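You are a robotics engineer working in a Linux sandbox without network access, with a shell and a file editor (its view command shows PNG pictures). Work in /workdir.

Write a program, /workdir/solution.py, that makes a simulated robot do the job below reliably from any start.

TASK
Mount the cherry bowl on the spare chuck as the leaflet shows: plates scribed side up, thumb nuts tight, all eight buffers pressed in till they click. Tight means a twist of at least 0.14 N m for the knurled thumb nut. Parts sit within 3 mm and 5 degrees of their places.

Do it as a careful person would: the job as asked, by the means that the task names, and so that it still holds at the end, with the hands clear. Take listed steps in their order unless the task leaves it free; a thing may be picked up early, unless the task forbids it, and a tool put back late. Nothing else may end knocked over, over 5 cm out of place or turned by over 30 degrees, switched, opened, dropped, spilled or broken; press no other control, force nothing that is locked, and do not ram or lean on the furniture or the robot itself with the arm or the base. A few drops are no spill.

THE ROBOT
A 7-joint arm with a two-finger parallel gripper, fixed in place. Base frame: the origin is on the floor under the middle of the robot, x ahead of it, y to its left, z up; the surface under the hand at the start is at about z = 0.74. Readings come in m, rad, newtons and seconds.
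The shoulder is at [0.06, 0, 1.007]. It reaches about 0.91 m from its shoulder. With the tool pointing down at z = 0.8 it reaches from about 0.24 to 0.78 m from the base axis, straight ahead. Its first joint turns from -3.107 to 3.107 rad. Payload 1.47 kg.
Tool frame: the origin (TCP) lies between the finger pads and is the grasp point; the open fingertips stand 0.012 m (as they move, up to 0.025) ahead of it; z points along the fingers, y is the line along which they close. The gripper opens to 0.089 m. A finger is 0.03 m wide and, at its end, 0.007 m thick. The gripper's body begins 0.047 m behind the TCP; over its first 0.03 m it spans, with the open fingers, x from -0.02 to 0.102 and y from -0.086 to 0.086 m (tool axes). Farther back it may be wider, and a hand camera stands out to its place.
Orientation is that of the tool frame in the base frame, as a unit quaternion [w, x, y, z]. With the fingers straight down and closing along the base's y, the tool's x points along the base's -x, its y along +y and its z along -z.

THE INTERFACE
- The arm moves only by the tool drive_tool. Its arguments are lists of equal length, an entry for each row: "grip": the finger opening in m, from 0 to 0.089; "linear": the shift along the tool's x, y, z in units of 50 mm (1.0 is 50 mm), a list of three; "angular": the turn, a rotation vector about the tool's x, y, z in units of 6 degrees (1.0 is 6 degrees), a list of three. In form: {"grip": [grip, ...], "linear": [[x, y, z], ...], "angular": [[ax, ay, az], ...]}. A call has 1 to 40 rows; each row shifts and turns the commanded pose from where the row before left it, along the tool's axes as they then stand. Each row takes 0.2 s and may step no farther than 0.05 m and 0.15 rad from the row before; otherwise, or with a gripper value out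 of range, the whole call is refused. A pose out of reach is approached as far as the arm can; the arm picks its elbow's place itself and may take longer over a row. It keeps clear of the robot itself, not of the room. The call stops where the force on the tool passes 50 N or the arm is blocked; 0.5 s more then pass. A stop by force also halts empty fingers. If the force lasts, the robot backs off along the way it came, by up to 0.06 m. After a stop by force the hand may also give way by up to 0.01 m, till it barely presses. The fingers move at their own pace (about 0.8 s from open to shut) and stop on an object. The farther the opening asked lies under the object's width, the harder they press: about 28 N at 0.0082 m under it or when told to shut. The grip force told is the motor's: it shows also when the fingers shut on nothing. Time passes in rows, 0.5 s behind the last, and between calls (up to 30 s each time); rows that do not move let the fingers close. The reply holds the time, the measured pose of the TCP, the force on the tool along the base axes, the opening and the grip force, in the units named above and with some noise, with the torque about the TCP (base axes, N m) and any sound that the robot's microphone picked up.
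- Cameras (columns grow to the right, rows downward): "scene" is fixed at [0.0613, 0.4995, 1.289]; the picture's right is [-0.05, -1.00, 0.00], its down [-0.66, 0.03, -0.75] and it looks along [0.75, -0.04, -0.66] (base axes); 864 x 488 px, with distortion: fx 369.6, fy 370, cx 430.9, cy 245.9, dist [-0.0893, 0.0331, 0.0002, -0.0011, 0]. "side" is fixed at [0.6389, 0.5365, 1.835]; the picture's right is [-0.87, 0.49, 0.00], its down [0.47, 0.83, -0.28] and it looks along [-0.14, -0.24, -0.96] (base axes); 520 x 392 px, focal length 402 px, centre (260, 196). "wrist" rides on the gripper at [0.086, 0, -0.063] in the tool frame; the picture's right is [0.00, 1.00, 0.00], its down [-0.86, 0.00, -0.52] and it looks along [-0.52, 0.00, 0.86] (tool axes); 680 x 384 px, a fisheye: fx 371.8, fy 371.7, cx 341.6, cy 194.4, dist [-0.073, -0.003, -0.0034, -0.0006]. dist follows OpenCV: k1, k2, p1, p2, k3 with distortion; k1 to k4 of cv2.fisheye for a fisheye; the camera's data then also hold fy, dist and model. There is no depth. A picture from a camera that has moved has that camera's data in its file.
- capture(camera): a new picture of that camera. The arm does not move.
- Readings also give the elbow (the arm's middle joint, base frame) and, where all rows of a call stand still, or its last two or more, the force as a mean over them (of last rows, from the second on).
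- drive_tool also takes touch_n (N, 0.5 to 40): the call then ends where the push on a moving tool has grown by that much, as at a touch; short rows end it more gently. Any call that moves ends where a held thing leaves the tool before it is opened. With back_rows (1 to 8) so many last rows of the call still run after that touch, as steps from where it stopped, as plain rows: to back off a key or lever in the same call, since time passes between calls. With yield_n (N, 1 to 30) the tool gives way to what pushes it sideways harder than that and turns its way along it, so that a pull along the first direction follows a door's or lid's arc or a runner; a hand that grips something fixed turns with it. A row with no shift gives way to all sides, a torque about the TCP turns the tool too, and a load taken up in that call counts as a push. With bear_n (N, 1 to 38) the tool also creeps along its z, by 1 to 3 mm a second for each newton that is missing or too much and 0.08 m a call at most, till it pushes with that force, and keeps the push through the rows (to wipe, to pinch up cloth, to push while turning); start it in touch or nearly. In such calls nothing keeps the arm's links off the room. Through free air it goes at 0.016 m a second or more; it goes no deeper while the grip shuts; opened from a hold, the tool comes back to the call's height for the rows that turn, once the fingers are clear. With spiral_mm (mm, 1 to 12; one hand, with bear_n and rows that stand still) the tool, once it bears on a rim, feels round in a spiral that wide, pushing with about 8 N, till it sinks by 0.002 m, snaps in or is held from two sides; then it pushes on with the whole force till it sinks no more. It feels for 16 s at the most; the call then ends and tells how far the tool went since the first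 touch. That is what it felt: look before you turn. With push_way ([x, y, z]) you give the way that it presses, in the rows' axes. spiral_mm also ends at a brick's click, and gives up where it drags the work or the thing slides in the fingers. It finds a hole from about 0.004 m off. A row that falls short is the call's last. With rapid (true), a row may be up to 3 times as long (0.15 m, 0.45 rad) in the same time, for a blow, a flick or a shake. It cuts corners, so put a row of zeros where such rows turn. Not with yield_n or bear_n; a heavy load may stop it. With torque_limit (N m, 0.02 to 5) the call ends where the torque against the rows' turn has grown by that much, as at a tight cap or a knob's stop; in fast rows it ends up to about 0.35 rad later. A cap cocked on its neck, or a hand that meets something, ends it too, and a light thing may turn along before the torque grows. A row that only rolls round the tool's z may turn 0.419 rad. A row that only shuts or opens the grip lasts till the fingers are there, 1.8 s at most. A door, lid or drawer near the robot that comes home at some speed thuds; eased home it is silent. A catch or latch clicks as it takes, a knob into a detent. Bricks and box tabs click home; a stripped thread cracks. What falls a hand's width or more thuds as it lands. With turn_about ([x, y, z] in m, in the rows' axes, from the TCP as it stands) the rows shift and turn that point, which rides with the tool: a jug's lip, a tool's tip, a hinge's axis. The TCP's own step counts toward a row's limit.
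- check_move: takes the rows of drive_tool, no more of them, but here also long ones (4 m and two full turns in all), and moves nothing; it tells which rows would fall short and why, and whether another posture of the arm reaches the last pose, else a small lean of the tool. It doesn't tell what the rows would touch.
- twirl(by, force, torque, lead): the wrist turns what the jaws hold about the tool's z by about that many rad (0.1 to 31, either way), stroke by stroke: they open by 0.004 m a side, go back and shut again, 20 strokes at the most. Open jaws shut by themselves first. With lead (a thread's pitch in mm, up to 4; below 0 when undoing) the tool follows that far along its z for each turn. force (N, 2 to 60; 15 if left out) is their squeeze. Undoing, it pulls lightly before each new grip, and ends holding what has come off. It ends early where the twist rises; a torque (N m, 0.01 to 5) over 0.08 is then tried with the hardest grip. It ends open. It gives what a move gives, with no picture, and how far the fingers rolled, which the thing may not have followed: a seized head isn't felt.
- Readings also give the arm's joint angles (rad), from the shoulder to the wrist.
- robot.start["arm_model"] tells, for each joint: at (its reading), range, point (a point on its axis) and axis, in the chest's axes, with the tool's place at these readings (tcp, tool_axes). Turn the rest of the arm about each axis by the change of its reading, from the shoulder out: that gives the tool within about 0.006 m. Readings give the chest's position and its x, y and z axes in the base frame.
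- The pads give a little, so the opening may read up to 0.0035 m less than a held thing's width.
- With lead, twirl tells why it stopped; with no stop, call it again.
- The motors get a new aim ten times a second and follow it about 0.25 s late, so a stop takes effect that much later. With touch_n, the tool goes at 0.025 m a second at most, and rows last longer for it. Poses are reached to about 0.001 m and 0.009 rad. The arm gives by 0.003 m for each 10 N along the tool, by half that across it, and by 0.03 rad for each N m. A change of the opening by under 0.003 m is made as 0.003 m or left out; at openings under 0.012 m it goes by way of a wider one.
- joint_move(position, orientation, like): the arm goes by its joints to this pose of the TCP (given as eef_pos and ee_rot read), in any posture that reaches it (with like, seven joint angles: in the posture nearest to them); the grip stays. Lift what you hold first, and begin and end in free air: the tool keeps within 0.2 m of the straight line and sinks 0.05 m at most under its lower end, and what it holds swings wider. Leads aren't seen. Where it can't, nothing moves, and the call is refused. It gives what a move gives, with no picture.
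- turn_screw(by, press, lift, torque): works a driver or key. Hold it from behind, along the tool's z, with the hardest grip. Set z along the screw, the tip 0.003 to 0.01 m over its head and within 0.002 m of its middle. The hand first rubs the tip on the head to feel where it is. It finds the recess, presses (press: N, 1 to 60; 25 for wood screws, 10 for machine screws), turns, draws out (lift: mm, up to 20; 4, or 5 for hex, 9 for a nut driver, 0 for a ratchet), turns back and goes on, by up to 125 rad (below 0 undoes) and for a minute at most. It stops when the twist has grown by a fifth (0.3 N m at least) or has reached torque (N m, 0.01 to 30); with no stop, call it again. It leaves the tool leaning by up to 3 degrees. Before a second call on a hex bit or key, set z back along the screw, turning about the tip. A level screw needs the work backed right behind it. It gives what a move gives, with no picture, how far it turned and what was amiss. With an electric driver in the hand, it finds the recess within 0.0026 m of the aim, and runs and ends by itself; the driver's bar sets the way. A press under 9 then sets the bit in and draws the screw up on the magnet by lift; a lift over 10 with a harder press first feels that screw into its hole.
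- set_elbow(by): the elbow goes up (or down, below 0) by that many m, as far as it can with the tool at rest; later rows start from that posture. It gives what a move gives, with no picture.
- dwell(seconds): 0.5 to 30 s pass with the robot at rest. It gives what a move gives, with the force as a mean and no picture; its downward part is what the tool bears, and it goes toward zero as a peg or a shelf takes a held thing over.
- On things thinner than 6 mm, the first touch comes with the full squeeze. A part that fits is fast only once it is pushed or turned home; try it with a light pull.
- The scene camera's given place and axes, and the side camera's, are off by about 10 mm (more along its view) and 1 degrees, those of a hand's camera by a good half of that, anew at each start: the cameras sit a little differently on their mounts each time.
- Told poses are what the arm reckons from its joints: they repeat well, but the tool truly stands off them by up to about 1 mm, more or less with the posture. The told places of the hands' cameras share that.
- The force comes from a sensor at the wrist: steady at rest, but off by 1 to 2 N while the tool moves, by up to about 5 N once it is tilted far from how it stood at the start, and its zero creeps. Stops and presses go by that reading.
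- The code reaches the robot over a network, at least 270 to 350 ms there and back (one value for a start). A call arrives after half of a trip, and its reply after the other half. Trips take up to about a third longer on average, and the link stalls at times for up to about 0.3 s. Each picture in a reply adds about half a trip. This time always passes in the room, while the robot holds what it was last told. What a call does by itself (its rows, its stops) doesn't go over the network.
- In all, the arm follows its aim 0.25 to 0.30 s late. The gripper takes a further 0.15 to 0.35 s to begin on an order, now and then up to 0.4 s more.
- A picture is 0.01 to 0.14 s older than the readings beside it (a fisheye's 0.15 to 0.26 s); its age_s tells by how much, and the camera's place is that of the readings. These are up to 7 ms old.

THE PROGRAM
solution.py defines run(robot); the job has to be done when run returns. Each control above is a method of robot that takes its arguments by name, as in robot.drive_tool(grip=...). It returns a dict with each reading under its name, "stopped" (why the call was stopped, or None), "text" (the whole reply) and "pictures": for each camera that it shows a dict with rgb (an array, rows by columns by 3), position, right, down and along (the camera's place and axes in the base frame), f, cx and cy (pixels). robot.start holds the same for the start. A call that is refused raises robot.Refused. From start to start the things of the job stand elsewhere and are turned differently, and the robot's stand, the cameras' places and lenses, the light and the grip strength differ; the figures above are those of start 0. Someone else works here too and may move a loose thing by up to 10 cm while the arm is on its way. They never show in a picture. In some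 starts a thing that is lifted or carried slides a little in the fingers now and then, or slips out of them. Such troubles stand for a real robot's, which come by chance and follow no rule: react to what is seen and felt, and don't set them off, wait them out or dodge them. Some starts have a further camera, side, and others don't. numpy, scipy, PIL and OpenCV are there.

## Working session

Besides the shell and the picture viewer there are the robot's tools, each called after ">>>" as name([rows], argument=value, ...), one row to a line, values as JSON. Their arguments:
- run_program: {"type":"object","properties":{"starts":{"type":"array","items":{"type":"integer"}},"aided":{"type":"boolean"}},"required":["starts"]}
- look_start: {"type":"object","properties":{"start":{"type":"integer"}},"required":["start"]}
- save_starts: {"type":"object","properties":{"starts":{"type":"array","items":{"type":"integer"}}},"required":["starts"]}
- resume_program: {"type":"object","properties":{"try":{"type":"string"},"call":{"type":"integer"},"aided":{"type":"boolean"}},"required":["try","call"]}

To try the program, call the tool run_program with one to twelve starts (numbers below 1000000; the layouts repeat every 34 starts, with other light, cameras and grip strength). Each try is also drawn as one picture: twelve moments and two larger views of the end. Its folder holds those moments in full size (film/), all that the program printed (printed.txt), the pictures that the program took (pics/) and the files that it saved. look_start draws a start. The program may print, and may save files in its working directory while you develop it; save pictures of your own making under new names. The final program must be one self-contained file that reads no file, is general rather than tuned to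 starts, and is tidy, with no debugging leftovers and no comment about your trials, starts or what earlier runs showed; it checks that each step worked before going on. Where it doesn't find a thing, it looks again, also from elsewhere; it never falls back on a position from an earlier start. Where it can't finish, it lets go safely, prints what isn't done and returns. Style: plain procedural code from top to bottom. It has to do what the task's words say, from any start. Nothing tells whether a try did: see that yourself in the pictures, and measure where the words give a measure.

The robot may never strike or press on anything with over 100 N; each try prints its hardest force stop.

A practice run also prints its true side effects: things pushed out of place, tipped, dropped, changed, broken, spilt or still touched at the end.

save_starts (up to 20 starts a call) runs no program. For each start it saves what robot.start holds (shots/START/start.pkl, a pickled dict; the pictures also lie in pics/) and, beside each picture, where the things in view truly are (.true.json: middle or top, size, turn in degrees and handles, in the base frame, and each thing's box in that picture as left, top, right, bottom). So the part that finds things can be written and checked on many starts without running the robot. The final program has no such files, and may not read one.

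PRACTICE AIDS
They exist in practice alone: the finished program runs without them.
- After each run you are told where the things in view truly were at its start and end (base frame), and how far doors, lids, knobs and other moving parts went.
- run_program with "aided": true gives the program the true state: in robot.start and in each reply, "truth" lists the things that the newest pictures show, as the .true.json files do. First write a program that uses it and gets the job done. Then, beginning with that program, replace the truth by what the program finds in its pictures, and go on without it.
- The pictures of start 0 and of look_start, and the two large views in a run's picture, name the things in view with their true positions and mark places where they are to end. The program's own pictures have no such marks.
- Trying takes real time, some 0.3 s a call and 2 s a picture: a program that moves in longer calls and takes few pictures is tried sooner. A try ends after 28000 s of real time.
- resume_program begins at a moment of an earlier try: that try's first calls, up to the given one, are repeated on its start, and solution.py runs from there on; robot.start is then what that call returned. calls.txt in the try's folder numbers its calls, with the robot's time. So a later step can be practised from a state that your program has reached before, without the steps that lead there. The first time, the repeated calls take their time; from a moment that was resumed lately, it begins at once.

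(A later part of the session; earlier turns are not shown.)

```bash
cd /workdir && cat parts/30_cam.py parts/35_fit.py parts/40_move.py
```

```text
# ---------------------------------------------------------------- the wrist camera

def camera_pose(view, mount=None):
    return view["tool"] @ (state["mount"] if mount is None else mount)


def project(view, points, mount=None):
    """Pixels of points given in the base frame."""
    camera = camera_pose(view, mount)
    X = (points - camera[:3, 3]) @ camera[:3, :3]
    radius = np.hypot(X[..., 0], X[..., 1]) + 1e-12
    angle = np.minimum(np.arctan2(radius, X[..., 2]), 1.4)
    scale = angle * np.polyval([*view["dist"][::-1], 1], angle ** 2) / radius
    return np.stack([view["f"] * X[..., 0] * scale + view["cx"], view["fy"] * X[..., 1] * scale + view["cy"]], -1)


def rays(view, pixels, mount=None):
    """Unit directions, in the base frame, of the sight lines through pixels."""
    xy = (np.asarray(pixels, float) - [view["cx"], view["cy"]]) / [view["f"], view["fy"]]
    bent = np.linalg.norm(xy, axis=-1, keepdims=True) + 1e-12
    angle = bent
    for _ in range(12):
        angle = bent / np.polyval([*view["dist"][::-1], 1], np.minimum(angle, 1.4) ** 2)
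    return np.concatenate([xy / bent * np.sin(angle), np.cos(angle)], -1) @ camera_pose(view, mount)[:3, :3].T


def on_level(view, pixels, z):
    """Where the sight lines through pixels meet the height z."""
    eye, ray = camera_pose(view)[:3, 3], rays(view, pixels)
    return eye + ray * (z - eye[2]) / np.minimum(ray[..., 2:], -0.05)


def sample(image, pixels):
    pixels = np.asarray(pixels, np.float32)
    rows = pixels.reshape(-1, 1, 2) if pixels.ndim == 2 else pixels
    values = cv2.remap(image, rows, None, cv2.INTER_LINEAR)
    return values.reshape(pixels.shape[:-1] + image.shape[2:])


def make_view(picture, tool, gap):
    """A picture with its maps. For telling colours apart: light (log brightness), red and blue (log ratios
    to green), all 0 on the bench. For finding edges: r, g, warm, yellow. Free: where no finger is."""
    view = {key: picture[key] for key in ("rgb", "f", "fy", "cx", "cy", "dist")}
    view["tool"] = tool
    rgb = picture["rgb"].astype(np.float32)
    log = np.log(cv2.GaussianBlur(rgb, (0, 0), 0.7) + 6)
    red, blue = log[..., 0] - log[..., 1], log[..., 2] - log[..., 1]
    bench = (red < -0.27) & (blue > -0.15) & (rgb[..., 1] > 50)
    if bench.sum() > 5000:
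        state["bench_colour"] = [np.median(m[bench]) for m in (red, blue, log.mean(2))]
    red0, blue0, light0 = state.get("bench_colour", (-0.4, 0.03, 4.8))
    r, g, b = cv2.split(cv2.GaussianBlur(rgb, (0, 0), 0.7) / np.float32(np.exp(light0)))
    view.update(red=red - red0, blue=blue - blue0, light=log.mean(2) - light0, r=r, g=g, warm=r - g,
                yellow=(r + g) / 2 - b)
    free = np.ones(red.shape, np.uint8)
    for side in (-1, 1):
        finger = grid([-0.019, 0.019], side * (gap / 2 + np.array([0, 0.013])), [-0.04, tip_reach(gap) + 0.002])
        knuckle = grid([-0.019, 0.019], side * (gap / 2 + np.array([0, 0.04])), [-0.04, tip_reach(gap) - 0.04])
        for box in (finger, knuckle):
            cv2.fillConvexPoly(free, cv2.convexHull(project(view, apply(tool, box)).astype(np.int32)), 0)
    rows, columns = np.indices(red.shape)
    free[np.hypot(columns - view["cx"], rows - view["cy"]) > 335] = 0
    free[[0, -1]] = free[:, [0, -1]] = 0
    view["free"] = free.astype(np.float32)
    return view


def tip_reach(gap):
    """How far the fingertips stand ahead of the TCP at this opening."""
    return np.sqrt(0.055 ** 2 - (gap / 2 - 0.009) ** 2) - 0.0298


def plan_view(view, T, half, step):
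    """Pixels of a square patch in the plane of T; rows run along its y, columns along its x."""
    line = np.arange(-half, half + step / 2, step)
    x, y = np.meshgrid(line, line)
    return project(view, apply(T, np.stack([x, y, 0 * x], -1)))


# ---------------------------------------------------------------- fitting outlines to pictures
# An outline is three arrays: points, the edge's direction at each, and the way to its brighter side.

def circle(x, y, z, radius, brighter_outside, start=0.0, end=2 * np.pi, count=20):
    angles = start + (np.arange(count) + 0.5) / count * (end - start)
    out = np.stack([np.cos(angles), np.sin(angles), 0 * angles], 1)
    return np.stack([[x, y, z] + radius * out, np.cross(UP, out), out if brighter_outside else -out])


def line(a, b, brighter, count=10):
    a, b = np.array(a, float), np.array(b, float)
    points = a + np.outer((np.arange(count) + 0.5) / count, b - a)
    return np.stack([points, np.tile((b - a) / np.linalg.norm(b - a), (count, 1)), np.tile(brighter, (count, 1))])


def placed(T, outline):
    return np.stack([apply(T, outline[0]), outline[1] @ T[:3, :3].T, outline[2] @ T[:3, :3].T])


def silhouette(view, T, profile, count=48):
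    """The outline, in its own frame, of a round part as the camera sees it; brighter inside."""
    points = np.array([r * way(a) + z * UP for r, z in profile for a in np.arange(48) * np.pi / 24])
    sight = apply(T, points) - camera_pose(view)[:3, 3]
    across = np.linalg.svd(sight.mean(0)[None])[2]
    image = sight @ across[1:].T / np.abs(sight @ across[:1].T)
    order = cv2.convexHull((1000 * image).astype(np.float32), returnPoints=False)[:, 0]
    order = np.append(order, order[0])
    length = np.append(0, np.cumsum(np.linalg.norm(np.diff(image[order], axis=0), axis=1)))
    spaced = np.stack([np.interp(np.arange(count) / count * length[-1], length, c) for c in points[order].T], 1)
    along = np.roll(spaced, -1, 0) - np.roll(spaced, 1, 0)
    inward = spaced.mean(0) - spaced
    return np.stack([spaced] + [v / np.linalg.norm(v, axis=1, keepdims=True) for v in (along, inward)])


def chuck_outline(view, T):
    """The jaws against what lies under them: lower edges on the sides that face the camera, else upper ones."""
    edges = []
    for k in range(4):
        jaw = flat(0, 0, 0, k * np.pi / 2)
        eye = apply(inverse(T @ jaw), camera_pose(view)[:3, 3])
        for a, b, out, count in (((0.07, -0.014), (0.07, 0.014), (1, 0, 0), 8),
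                                 ((0.018, -0.013), (0.018, 0.013), (-1, 0, 0), 6),
                                 ((0.022, 0.016), (0.068, 0.016), (0, 1, 0), 12),
                                 ((0.022, -0.016), (0.068, -0.016), (0, -1, 0), 12)):
            z = -0.0063 if np.dot(eye[:2] - a, out[:2]) > 0 else 0
            edges.append(placed(jaw, line((*a, z), (*b, z), out, count)))
    return np.concatenate(edges, 1)


def plate_holes():
    """The holes' middles on a plate's top: for the stud, the dowel and the two buffers."""
    return np.array([STUD_RADIUS * way(0), DOWEL_RADIUS * way(0), BUFFER_RADIUS * way(22.5 * DEG),
                     BUFFER_RADIUS * way(-22.5 * DEG)]) + PLATE_THICK * UP


def plate_outline():
    edges = [circle(0, 0, PLATE_THICK, PLATE_OUTER + 0.0002, False, -43 * DEG, 43 * DEG, 24),
             circle(0, 0, PLATE_THICK, PLATE_INNER - 0.0002, True, -38 * DEG, 38 * DEG, 8)]
    for side in (-45 * DEG, 45 * DEG):
        start = 0.0009 * way(-side) + PLATE_THICK * UP
        edges.append(line(start + 0.03 * way(side), start + 0.08 * way(side), way(-side)))
    return np.concatenate(edges + [circle(*hole, 0.0035, True, count=16) for hole in plate_holes()], 1)


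def rack_outline():
    corners = np.array([(1, 1, 1), (-1, 1, 1), (-1, -1, 1), (1, -1, 1)]) * RACK_SIZE
    edges = [line(a, b, -(a + b) * [1, 1, 0]) for a, b in zip(corners, np.roll(corners, 1, 0))]
    holes = grid([-0.025, 0.025], [-0.075, -0.025, 0.025, 0.075], RACK_SIZE[2:])
    return np.concatenate(edges + [circle(*hole, 0.004, True, count=6) for hole in holes], 1)


def part_outline(kind, view, T):
    """A part's outline in its own frame, and the map that shows it best."""
    if kind == "plate":
        return plate_outline(), "r"
    if kind == "nut":
        return np.concatenate([circle(0, 0, 0.014, 0.01068, False, count=24), circle(0, 0, 0.014, 0.003, True)], 1), "yellow"
    if kind == "rack":
        return rack_outline(), "r"
    return silhouette(view, T, PROFILES[kind]), "red" if kind == "plug" else "warm"


def find_edges(view, outline, image, reach, least, mount=None):
    """For each point of an outline: the pixel of the nearest strong edge, its normal, and whether there is one."""
    pixels = project(view, outline[0], mount)
    along = project(view, outline[0] + 1e-4 * outline[1], mount) - pixels
    normal = along[:, ::-1] * [1, -1] / (np.linalg.norm(along, axis=1, keepdims=True) + 1e-12)
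    normal *= np.sign((normal * (project(view, outline[0] + 1e-4 * outline[2], mount) - pixels)).sum(1))[:, None]
    offsets = np.arange(-reach - 1.5, reach + 1.51, 0.5)
    profile = sample(image, pixels[:, None] + offsets[:, None] * normal[:, None])
    slope, offsets = profile[:, 4:] - profile[:, :-4], offsets[2:-2]
    peak = (slope * np.exp(-0.5 * (offsets / reach) ** 2))[:, 1:-1].argmax(1) + 1
    rows = np.arange(len(peak))
    for _ in range(2):
        peak = np.clip(peak + np.argmax([slope[rows, peak + k] for k in (-1, 0, 1)], 0) - 1, 1, len(offsets) - 2)
    before, top, after = (slope[rows, peak + k] for k in (-1, 0, 1))
    shift = offsets[peak] + 0.25 * np.clip((after - before) / np.maximum(2 * top - before - after, 1e-6), -1, 1)
    found = pixels + shift[:, None] * normal
    in_sight = sample(view["free"], found) > 0.99
    return found, normal, in_sight & (top > least) & (top >= before) & (top >= after), in_sight


def fit(views, model, guess, spread, channel, reaches=(6, 3, 2), least=0.08):
    """Fits model(values, view) -> (outline, mount) to the views. Returns the values, and the share of
    the outline in sight that an edge confirms."""
    values, guess, spread = np.array(guess, float), np.array(guess, float), np.array(spread, float)
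    for reach in reaches:
        edges = []
        for view in views:
            outline, mount = model(values, view)
            edges.append(find_edges(view, outline, view[channel], reach, least, mount))

        def misses(x):
            parts = []
            for view, (found, normal, good, _) in zip(views, edges):
                outline, mount = model(x, view)
                parts.append(((project(view, outline[0], mount) - found) * normal).sum(1)[good])
            return np.concatenate(parts)

        def errors(x):
            return np.append(reach / 5 * np.arcsinh(misses(x) / (reach / 5)), 0.5 * (x - guess) / spread)

        values = least_squares(errors, values, x_scale=spread, max_nfev=15).x
    in_sight = sum(edge[3].sum() for edge in edges)
    total = sum(len(edge[3]) for edge in edges)
    return values, (np.abs(misses(values)) < 0.8).sum() / max(in_sight, 0.4 * total)


def fit_part(view, kind, T, spread, reaches=(6, 3, 2), frame=np.eye(4)):
    """Refines a part's pose; returns it with a score. Spread tells how far it may be off along and about
    the axes of frame."""
    axes = frame[:3, :3]

    def shifted(x):
        return moved(pose(turn=axes @ x[3:]) @ moved(T, -T[:3, 3]), T[:3, 3] + axes @ x[:3])

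    outline, channel = part_outline(kind, view, T)
    x, score = fit([view], lambda x, _: (placed(shifted(x), outline), None), np.zeros(6),
                   np.maximum(spread, 1e-6), channel, reaches)
    return shifted(x), score


def fit_resting(view, kind, T, reaches):
    """Refines the pose of a part that rests on something level."""
    return fit_part(view, kind, T, (0.004, 0.004, 0, 0, 0, 0.1 if kind in ("plate", "buffer", "rack") else 0), reaches)


# ---------------------------------------------------------------- moving

def read_pose(reading):
    return pose(reading["eef_pos"], Rotation.from_quat(np.roll(reading["ee_rot"], -1)).as_rotvec())


def tool():
    return read_pose(state["now"])


def drive(robot, poses, grip=None, step=0.04, rest=2, **options):
    """Takes the tool through the poses, then lets it rest for some rows. Returns why it was stopped, or None."""
    if grip is not None:
        state["grip"] = float(grip)
    rows, last = [], tool()
    for goal in poses:
        change = inverse(last) @ goal
        count = int(np.ceil(max(np.linalg.norm(change[:3, 3]) / step, np.linalg.norm(turn_of(change)) / 0.14, 1e-9)))
        stages = [between(last, goal, k / count) for k in range(count + 1)]
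        rows += [inverse(a) @ b for a, b in zip(stages, stages[1:])]
        last = goal
    rows += [np.eye(4)] * rest
    for part in np.array_split(rows, -(-len(rows) // 40)):
        state["now"] = robot.drive_tool(grip=[state["grip"]] * len(part),
                                        linear=[(row[:3, 3] / 0.05).tolist() for row in part],
                                        angular=[(turn_of(row) / (6 * DEG)).tolist() for row in part], **options)
        if state["held"] and state["now"]["finger_gap"] < state["held"]["grasp"]["width"] - 0.007:
            raise Setback("the %s slipped out of the fingers" % state["held"]["kind"])
        if state["now"]["stopped"]:
            break
    return state["now"]["stopped"]


def miss(goal):
    """How far the tool is from a pose, a turn counted at a lever of 50 mm."""
    change = inverse(tool()) @ goal
    return max(np.linalg.norm(change[:3, 3]), 0.05 * np.linalg.norm(turn_of(change)))


def overhead(T, height, points):
    """The pose lifted to a height, and drawn in toward the shoulder if it is out of reach there."""
    poses = [moved(lifted(T, height, points), -back * way(bearing(T[:3, 3]))) for back in np.arange(0, 0.16, 0.01)]
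    return poses[np.argmax(postures(poses)[1] > 0)]


def swing(q_from, q_to, height, points):
    """Tool poses and joint angles along a move by the joints, the hand kept above a height."""
    q = np.linspace(q_from, q_to, int(np.abs((q_to - q_from) * [5, 5, 1, 4, 1.5, 2, 1]).max() / 0.12) + 2)
    return [lifted(T, height, points) for T in arm_frames(q)[2]], q


def travel(robot, goal, grip=None):
    """Goes up, across and down to a pose in free air, round what stands in the way."""
    points = hand_points(max(state["now"]["finger_gap"], grip or 0))
    solid_list = obstacles(state["held"])
    for height, detour in ((0.085, False), (0.12, False), (0.12, True), (0.2, False), (0.2, True), (0.29, False)):
        stops = [overhead(tool(), height, points), overhead(goal, height, points)]
        if detour:
            side = bearing((tool()[:3, 3] + goal[:3, 3]) / 2)
            stops.insert(1, lifted(hand(state["model"]["point"][0] + 0.42 * way(side), side), height, points))
        q_stops = postures(stops)[0]
        q_stops[0, 6] += 2 * np.pi * round((state["now"]["joint angles"][6] - q_stops[0, 6]) / (2 * np.pi))
        legs = [swing(a, b, height, points) for a, b in zip(q_stops, q_stops[1:])]
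        route = [T for poses, _ in legs for T in poses[1:]][:-1] + [stops[-1]]
        if min(clearance(route, points, solid_list).min(),
               arm_clearance(np.vstack([q for _, q in legs]), solid_list).min()) > 0.008:
            break
    else:
        raise Setback("there was no clear way for the arm")
    stopped = drive(robot, [stops[0]] + route + [goal], grip, rest=3)
    if not stopped and 2 * MM < miss(goal) < 0.03:
        stopped = drive(robot, [goal], rest=3)
    if stopped or miss(goal) > 4 * MM:
        raise Setback("the arm did not get to its goal (%s)" % stopped)


def rate(paths, points, margin, solid_list):
    """A cost for each path of tool poses, from the joints' room and the clearance of the arm and of the hand's
    points; infinite where one of them is lacking."""
    paths = np.array(paths)
    costs = np.zeros(len(paths))
    for k in range(paths.shape[1]):
        left = np.flatnonzero(costs < np.inf)
        if len(left):
            poses = paths[left, k]
            q, room = postures(poses)
            clear = np.minimum(clearance(poses, points, solid_list), arm_clearance(q, solid_list) - 0.01)
            effort = np.abs(q - state["now"]["joint angles"]) @ [0.05, 0, 0, 0, 0.05, 0, 0.05]
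            cost = effort + 2 * np.maximum(0.3 - room, 0) + 200 * np.maximum(margin + 5 * MM - clear, 0)
            costs[left] = np.maximum(costs[left], np.where((room > 0) & (clear > margin), cost, np.inf))
    return costs


def snap(robot):
    picture = robot.capture(camera="wrist")["pictures"]["wrist"]
    return make_view(picture, tool(), state["now"]["finger_gap"])


def look_at(robot, target, distance, yaw=None, tilts=(0, 15, 30, 45), ignored=None):
    """A picture of a point, from a side where nothing hides it (near yaw, if that is given)."""
    hiding = obstacles(state["held"], ignored)
    points, paths, costs = hand_points(OPEN), [], []
    for tilt in tilts:
        for turn in np.arange(0, 360, 15) * DEG:
            T = hand((0, 0, 0), turn + (yaw or 0), tilt * DEG)
            eye = T @ state["mount"]
            sight = target - np.outer(np.linspace(0.02, distance, 25), eye[:3, 2])
            paths.append([lifted(moved(T, sight[-1] - eye[:3, 3]), 0.085, points)])
            costs.append(abs(tilt - 25) / 100 + 3 * (distances(sight, hiding).min() < 0.012)
                         + (0 if yaw is None else 2 * abs(wrap(turn))))
    costs = costs + rate(paths, points, 0.015, obstacles(state["held"]))
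    if costs.min() == np.inf:
        return None
    travel(robot, paths[costs.argmin()][0], None if state["held"] else OPEN)
    return snap(robot)
```

```bash
cd /workdir && cat parts/50_find.py parts/60_survey.py
```

```text
# ---------------------------------------------------------------- finding things in a picture

def colours(view, pixels=None):
    """Masks of the colours that tell the things apart, of the whole picture or at the given pixels."""
    free, red, blue, light = (view[key] if pixels is None else sample(view[key], pixels)
                              for key in ("free", "red", "blue", "light"))
    grey = (red > 0.2) & (red < 0.55) & (np.abs(blue) < 0.2)
    masks = {"bench": (red < 0.17) & (blue > -0.15), "grey": grey, "dark": grey & (light < -0.05),
             "pale": grey & (light > -0.2), "orange": red > 0.95, "brass": (blue < -0.55) & (red < 0.85),
             "cherry": (red > 0.66) & (red < 0.98) & (blue < -0.15) & (blue > -0.52),
             "wood": (red > 0.4) & (red < 0.72) & (blue < -0.22) & (blue > -0.6), "seen": free > 0.99}
    return {name: (mask & masks["seen"]).astype(np.float32) for name, mask in masks.items()}


def share(image, mask):
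    """The image's mean under the mask, for each place of the mask."""
    return cv2.filter2D(image, -1, (mask / mask.sum()).astype(np.float32), borderType=cv2.BORDER_CONSTANT)


def patch(half, step, yaw=0.0):
    """Coordinates, along and across yaw, of the cells of a square mask."""
    x, y = np.meshgrid(*2 * [np.arange(-round(half / step), round(half / step) + 1) * step])
    return x * np.cos(yaw) + y * np.sin(yaw), y * np.cos(yaw) - x * np.sin(yaw)


def level_map(view, height, step, half=0.4):
    """The picture's colours laid out on a level above the bench, and the place of each cell."""
    middle = on_level(view, [view["cx"], view["cy"]], BENCH + height)
    x, y = patch(half, step)
    places = middle + np.stack([x, y, 0 * x], -1)
    return colours(view, project(view, places)), places


def peaks(scores, yaws, places, least, spacing, most):
    """The best (score, pose) pairs from one score map for each yaw."""
    best, which, found = np.max(scores, 0), np.argmax(scores, 0), []
    while len(found) < most and best.max() > least:
        at = np.unravel_index(best.argmax(), best.shape)
        found.append((best[at], flat(*places[at], yaws[which[at]])))
        best[np.linalg.norm(places - places[at], axis=2) < spacing] = -9
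    return found


def spot_chuck(view):
    """Score and rough pose of what looks most like the chuck's dark cross of jaws."""
    maps, places = level_map(view, JAW_HEIGHT, 2 * MM)
    r = np.hypot(*patch(0.09, 2 * MM))
    around = np.minimum(share(maps["bench"], (r > 0.072) & (r < 0.09)), 0.6) + share(maps["grey"], r < 0.04)
    yaws, scores = np.arange(0, 90, 5) * DEG, []
    for yaw in yaws:
        across, along = np.sort(np.abs(patch(0.09, 2 * MM, yaw)), 0)
        jaws = (along > 0.019) & (along < 0.066) & (across < 0.014)
        gaps = ((across > 0.018) & (r < 0.07)) | ((along > 0.072) & (r < 0.085))
        scores.append(around + share(maps["dark"], jaws) - share(maps["dark"], gaps))
    return peaks(scores, yaws, places, -9, 0.1, 1)[0]


def guess_plates(view):
    maps, places = level_map(view, PLATE_THICK, 2.5 * MM)
    yaws, scores = np.arange(0, 360, 8) * DEG, []
    for yaw in yaws:
        x, y = patch(0.072, 2.5 * MM, yaw)
        r = np.hypot(x + 0.055, y)
        outside = np.max([r - PLATE_OUTER, PLATE_INNER - r, (np.abs(y) - x - 0.055) / np.sqrt(2)], 0)
        scores.append(share(maps["pale"], outside < 0) - share(maps["pale"], (outside > 0.002) & (outside < 0.012)))
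    return [T @ pose((-0.055, 0, -PLATE_THICK)) for _, T in peaks(scores, yaws, places, 0.42, 0.04, 8)]


def guess_round(view, colour, height, radius, least, most):
    """Discs of one colour, on a level above the bench, with little of that colour round them."""
    maps, places = level_map(view, height, radius / 9)
    r = np.hypot(*patch(1.5 * radius, radius / 9)) / radius
    score = share(maps[colour], r < 0.9) - 0.7 * share(maps[colour], (r > 1.15) & (r < 1.5))
    return [moved(T, -height * UP) for _, T in peaks([score], [0], places, least, 1.6 * radius, most)]


def lying(place, yaw):
    """Pose of a buffer on its side, with its rubber's middle over place and its top toward yaw."""
    return flat(place[0], place[1], BENCH + 0.009, yaw) @ pose((-0.011, 0, 0), (0, np.pi / 2, 0))


def guess_buffers(view):
    """Orange patches, each explained by the lying buffer whose rubber and pin cover it best."""
    masks = colours(view)
    orange = masks["orange"].copy()
    steel = masks["seen"] - np.maximum(masks["bench"], masks["orange"]) - masks["wood"] / 2
    rubber = np.array([r * way(a) + z * UP for r, z in PROFILES["buffer"] for a in np.arange(12) * np.pi / 6])
    pin = grid([-0.002, 0.002], [-0.002, 0.002], [-0.0085, -0.001])
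    found = []
    for guess in guess_round(view, "orange", 0.009, 0.0105, 0.3, 14):
        middle = project(view, guess[:3, 3] + 0.009 * UP)
        size = int(0.036 * view["f"] / np.linalg.norm(guess[:3, 3] - camera_pose(view)[:3, 3]))
        corner = np.round(middle) - size
        window = [cv2.getRectSubPix(m, (2 * size + 1,) * 2, np.round(middle).tolist()) for m in (orange, steel)]
        best = (0.35, None)
        for yaw in np.arange(0, 360, 10) * DEG:
            T = lying(guess[:3, 3], yaw)
            body, tip = (covered(project(view, apply(T, points)) - corner, window[0].shape) for points in (rubber, pin))
            rim = cv2.dilate(body, np.ones((size // 12 * 2 + 3,) * 2)) - body
            bare = tip * (1 - body)
            score = share(window[0], body) - 0.6 * share(window[0], rim)
            if bare.any():
                score += 0.3 * bare.sum() / tip.sum() * (share(window[1], bare) - 0.4)
            score[np.hypot(*patch(size, 1)) > size / 4.5] = 0
            _, top, _, at = cv2.minMaxLoc(score)
            if top > best[0]:
                best = (top, lying(on_level(view, middle + at - size, BENCH + 0.009), yaw))
        if best[1] is not None:
            found.append(best[1])
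            orange *= 1 - covered(project(view, apply(best[1], rubber)), orange.shape)
    return found


def covered(pixels, shape):
    """Mask of the pixels' convex hull."""
    return cv2.fillConvexPoly(np.zeros(shape, np.float32), cv2.convexHull(np.int32(np.round(pixels * 16))), 1, shift=4)


def guesses(view, kind):
    if kind == "plate":
        return guess_plates(view)
    if kind == "buffer":
        return guess_buffers(view)
    return guess_round(view, *{"nut": ("brass", 0.013, 0.011, 0.35, 8), "plug": ("dark", 0.07, 0.014, 0.6, 4),
                               "bowl": ("cherry", 0.015, 0.062, 0.5, 2)}[kind])


def middle_of(thing):
    return apply(thing["T"], {"plate": (0.055, 0, 0.006), "nut": (0, 0, 0.007), "buffer": (0, 0, 0.011),
                              "plug": (0, 0, 0.055), "bowl": (0, 0, 0.05)}[thing["kind"]])


# ---------------------------------------------------------------- getting to know the bench

def begin(robot):
    """Takes the arm's model and the wrist camera's told mount from the start. Returns the first view."""
    start, picture = robot.start, robot.start["pictures"]["wrist"]
    state["model"] = {key: np.array(value, float) for key, value in start["arm_model"].items()}
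    state["model"]["chest"] = np.array(start["chest position"])
    axes = np.array([picture["right"], picture["down"], picture["along"]]).T
    camera = pose(picture["position"], Rotation.from_matrix(axes).as_rotvec())
    state.update(now=start, held=None, grip=OPEN, mount=inverse(read_pose(start)) @ camera, things=[])
    add("column", flat(*state["model"]["point"][0][:2], BENCH))
    return make_view(picture, tool(), start["finger_gap"])


def add(kind, T):
    state["things"].append({"kind": kind, "T": T, "seat": None, "range": 1.0, "troubles": 0})
    return state["things"][-1]


def forget(thing):
    state["things"] = [other for other in state["things"] if other is not thing]


def every(*kinds):
    return [thing for thing in state["things"] if thing["kind"] in kinds]


def find_chuck(robot, view):
    """Sweeps the camera, high over the benches, till a second look from above confirms the chuck."""
    shoulder, ahead = state["model"]["point"][0], bearing(tool()[:3, 3])
    for turn in (None, 0, -25, 25, -50, 50, -80, 80, -110, 110):
        if turn is not None:
            side = wrap(ahead + turn * DEG)
            view = look_at(robot, apply(flat(*shoulder[:2], BENCH, side), (0.5, 0, JAW_HEIGHT)), 0.37, side, (30, 40))
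        score, T = spot_chuck(view) if view else (0, None)
        if score > 1.75:
            view = look_at(robot, T[:3, 3], 0.37, bearing(T[:3, 3]), (30, 40, 50))
            score, T = spot_chuck(view) if view else (0, None)
            if score > 1.9:
                side = bearing(T[:3, 3])
                state["bench"] = flat(*T[:2, 3], BENCH, side + wrap(yaw_of(T) - side, np.pi / 2))
                add("chuck", moved(state["bench"], JAW_HEIGHT * UP))
                return view
    raise Failed("the chuck was not found")


def leaflet_outline():
    low, rise = np.array([0, LEAFLET_HALF, 0.001]), 0.2 * np.array([np.sin(LEAFLET_LEAN), 0, np.cos(LEAFLET_LEAN)])
    other = low * [1, -1, 1]
    return np.concatenate([line(low, other, (1, 0, 0), 40), line(low, low + rise, (0, -1, 0), 15),
                           line(other, other + rise, (0, 1, 0), 15)], 1)


def find_leaflet(robot):
    """Finds the edges of the leaflet that leans behind the chuck."""
    outline, bench = leaflet_outline(), state["bench"]
    points, inward = outline[0, ::3], outline[2, ::3]
    frames = [bench @ flat(x, y, 0, yaw) for x, y, yaw in
              grid(np.arange(0.1, 0.32, 0.005), np.arange(-0.12, 0.12, 0.006), np.arange(-12, 12.1, 2) * DEG)]
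    for side in (0, 0.1, -0.1):
        view = look_at(robot, apply(bench, (0.17, side, 0)), 0.43, yaw_of(bench), (30, 40, 50))
        if view is None:
            continue
        inside, outside = (project(view, np.array([apply(T, points + d * inward) for T in frames]))
                           for d in (0.005, -0.005))
        scores = (colours(view, inside)["grey"] * colours(view, outside)["bench"]).mean(1)
        if scores.max() > 0.4:
            T = frames[scores.argmax()]
            x, _ = fit([view], lambda x, _: (placed(T @ flat(x[0], x[1], 0, x[2]), outline), None), np.zeros(3),
                       (0.005, 0.005, 0.02), "r")
            add("leaflet", T @ flat(x[0], x[1], 0, x[2]))
            return
    raise Failed("the leaflet's stand was not made out")


def look_round_chuck(robot):
    """Views of the chuck from all sides, near and far, upright and tilted, in the picture's middle and off it."""
    chuck, views = every("chuck")[0], []
    ahead = bearing(chuck["T"][:3, 3])
    for yaw, tilt, distance, aside in ((0, 45, 0.2, 0.04), (50, 0, 0.17, -0.045), (100, 30, 0.22, 0.05),
                                       (145, 0, 0.16, -0.035), (0, 0, 0.16, -0.04), (-50, 25, 0.16, 0.045),
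                                       (-100, 0, 0.22, -0.05), (-145, 15, 0.16, 0.035)):
        target = chuck["T"][:3, 3] + aside * way(ahead + (yaw + 90) * DEG)
        views.append(look_at(robot, target, distance, ahead + yaw * DEG, (tilt, tilt - 10, tilt + 10), chuck))
    return [view for view in views if view]


def calibrate(views):
    """Finds the chuck's exact pose and the camera's true mount together."""
    chuck, told = every("chuck")[0], state["mount"]
    rough = chuck["T"]
    spots = [(view, *spot_chuck(view)) for view in views]
    spots = [(view, T) for view, score, T in spots if score > 1.7 and apart(T[:3, 3], rough[:3, 3]) < 0.04]
    if len(spots) < 5:
        raise Failed("the chuck was not seen well enough")
    spread = np.array([0.01, 0.01, 0.05, 0.006, 0.006, 0.006, 0.012, 0.012, 0.012])

    def poses(x):
        return rough @ flat(x[0], x[1], 0, x[2]), told @ pose(x[3:6], x[6:])

    def errors(x):
        T, mount = poses(x)
        return np.concatenate([(project(view, T[:3, 3], mount) - project(view, spot[:3, 3])) / 3 for view, spot in spots]
                              + [[wrap(yaw_of(spot) - yaw_of(T), np.pi / 2) / 0.04 for _, spot in spots], x / spread])

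    def model(x, view):
        T, mount = poses(x)
        return placed(T, chuck_outline(view, rough)), mount

    near = least_squares(errors, np.zeros(9), x_scale=spread, loss="soft_l1").x
    x, score = fit([view for view, _ in spots], model, near, spread, "g", (10, 8, 5, 3, 2, 2))
    if score < 0.45:
        raise Failed("the camera could not be calibrated on the chuck")
    chuck["T"], state["mount"] = poses(x)


def spot_rack(view):
    """Score and pose of what looks most like the wooden rack."""
    maps, places = level_map(view, 0.018, 3 * MM)
    yaws, scores = np.arange(0, 180, 4) * DEG, []
    for yaw in yaws:
        x, y = np.abs(patch(0.12, 3 * MM, yaw))
        outside = np.maximum(x - RACK_SIZE[0], y - RACK_SIZE[1])
        scores.append(share(maps["wood"], outside < 0) - share(maps["wood"], (outside > 0) & (outside < 0.012)))
    score, T = peaks(scores, yaws, places, -9, 0.1, 1)[0]
    return score * on_bench(T[:3, 3]), moved(T, -0.018 * UP)


def on_bench(place):
    """Whether a place lies on the job's own bench."""
    x, y, _ = apply(inverse(state["bench"]), place)
    return -0.3 < x < 0.36 and -0.52 < y < 0.58


def in_sight(view, point, hiding):
    """Whether a point is in the picture, with no finger and none of these solids before it."""
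    eye = camera_pose(view)[:3, 3]
    sight = np.linspace(point, eye, 60)
    return (sample(view["free"], project(view, point + grid([-0.008, 0.008], [-0.008, 0.008], [0]))).min() > 0.99
            and distances(sight, hiding).min() > 0)


def note(view):
    """Brings the list of loose things up to date with a view. Returns those that it shows."""
    eye, shown = camera_pose(view)[:3, 3], []
    fixed = obstacles(*loose(*COUNTS), state["held"])
    for kind in COUNTS:
        for guess in guesses(view, kind) if free_seats(kind) else []:
            found = {"kind": kind, "T": guess}
            if not on_bench(middle_of(found)) or not in_sight(view, middle_of(found), fixed):
                continue
            found["T"], score = fit_resting(view, kind, guess, (4, 2.5, 2))
            if score < LEAST_SCORE[kind]:
                continue
            middle = middle_of(found)
            found["range"] = np.linalg.norm(middle - eye) ** 2 / (eye[2] - middle[2]) / score
            same = [thing for thing in loose(kind) if apart(middle_of(thing), middle) < SPACING[kind]]
            thing = min(same, key=lambda other: apart(middle_of(other), middle)) if same else add(kind, guess)
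            if found["range"] < 1.2 * thing["range"] or apart(middle_of(thing), middle) > 0.02 * found["range"]:
                thing.update(found)
            shown.append(thing)
    for thing in loose(*COUNTS):
        spots = project(view, middle_of(thing) + grid([-0.003, 0.003], [-0.003, 0.003], [0]))
        if not any(thing is other for other in shown) and colours(view, spots)["bench"].min() > 0:
            forget(thing)
    return shown


def loose(*kinds):
    return [thing for thing in every(*kinds) if thing["seat"] is None and thing is not state["held"]]


def survey(robot, turn=None):
    """Looks over the whole bench. Returns the views."""
    views = []
    for x, y in ((-0.11, -0.3), (0.13, -0.3), (0.13, 0), (-0.11, 0), (-0.11, 0.33), (0.13, 0.33)):
        spot = apply(state["bench"], (x, y, 0))
        view = look_at(robot, spot, 0.33, None if turn is None else bearing(spot) + turn)
        if view:
            note(view)
            views.append(view)
    return views


def find_rack(robot, views):
    for turn in (0, 1.5, None):
        score, T, view = max(((*spot_rack(view), view) for view in views), key=lambda spot: spot[0])
        if score > 0.5:
            add("rack", fit_resting(view, "rack", T, (6, 3, 2))[0])
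            return
        views = survey(robot, turn)


def inspect(robot, thing):
    """Looks closely at a thing, if need be from another side too. Forgets it and returns False if it is not there."""
    yaw = None
    for distance in (0.19, 0.24):
        thing["range"] = np.inf
        view = look_at(robot, middle_of(thing), distance, yaw, (15, 30, 45, 55), thing)
        if view and any(thing is other for other in note(view)):
            return True
        if not any(thing is other for other in state["things"]):
            break
        yaw = yaw_of(tool()) + np.pi / 2
    forget(thing)
    return False
```

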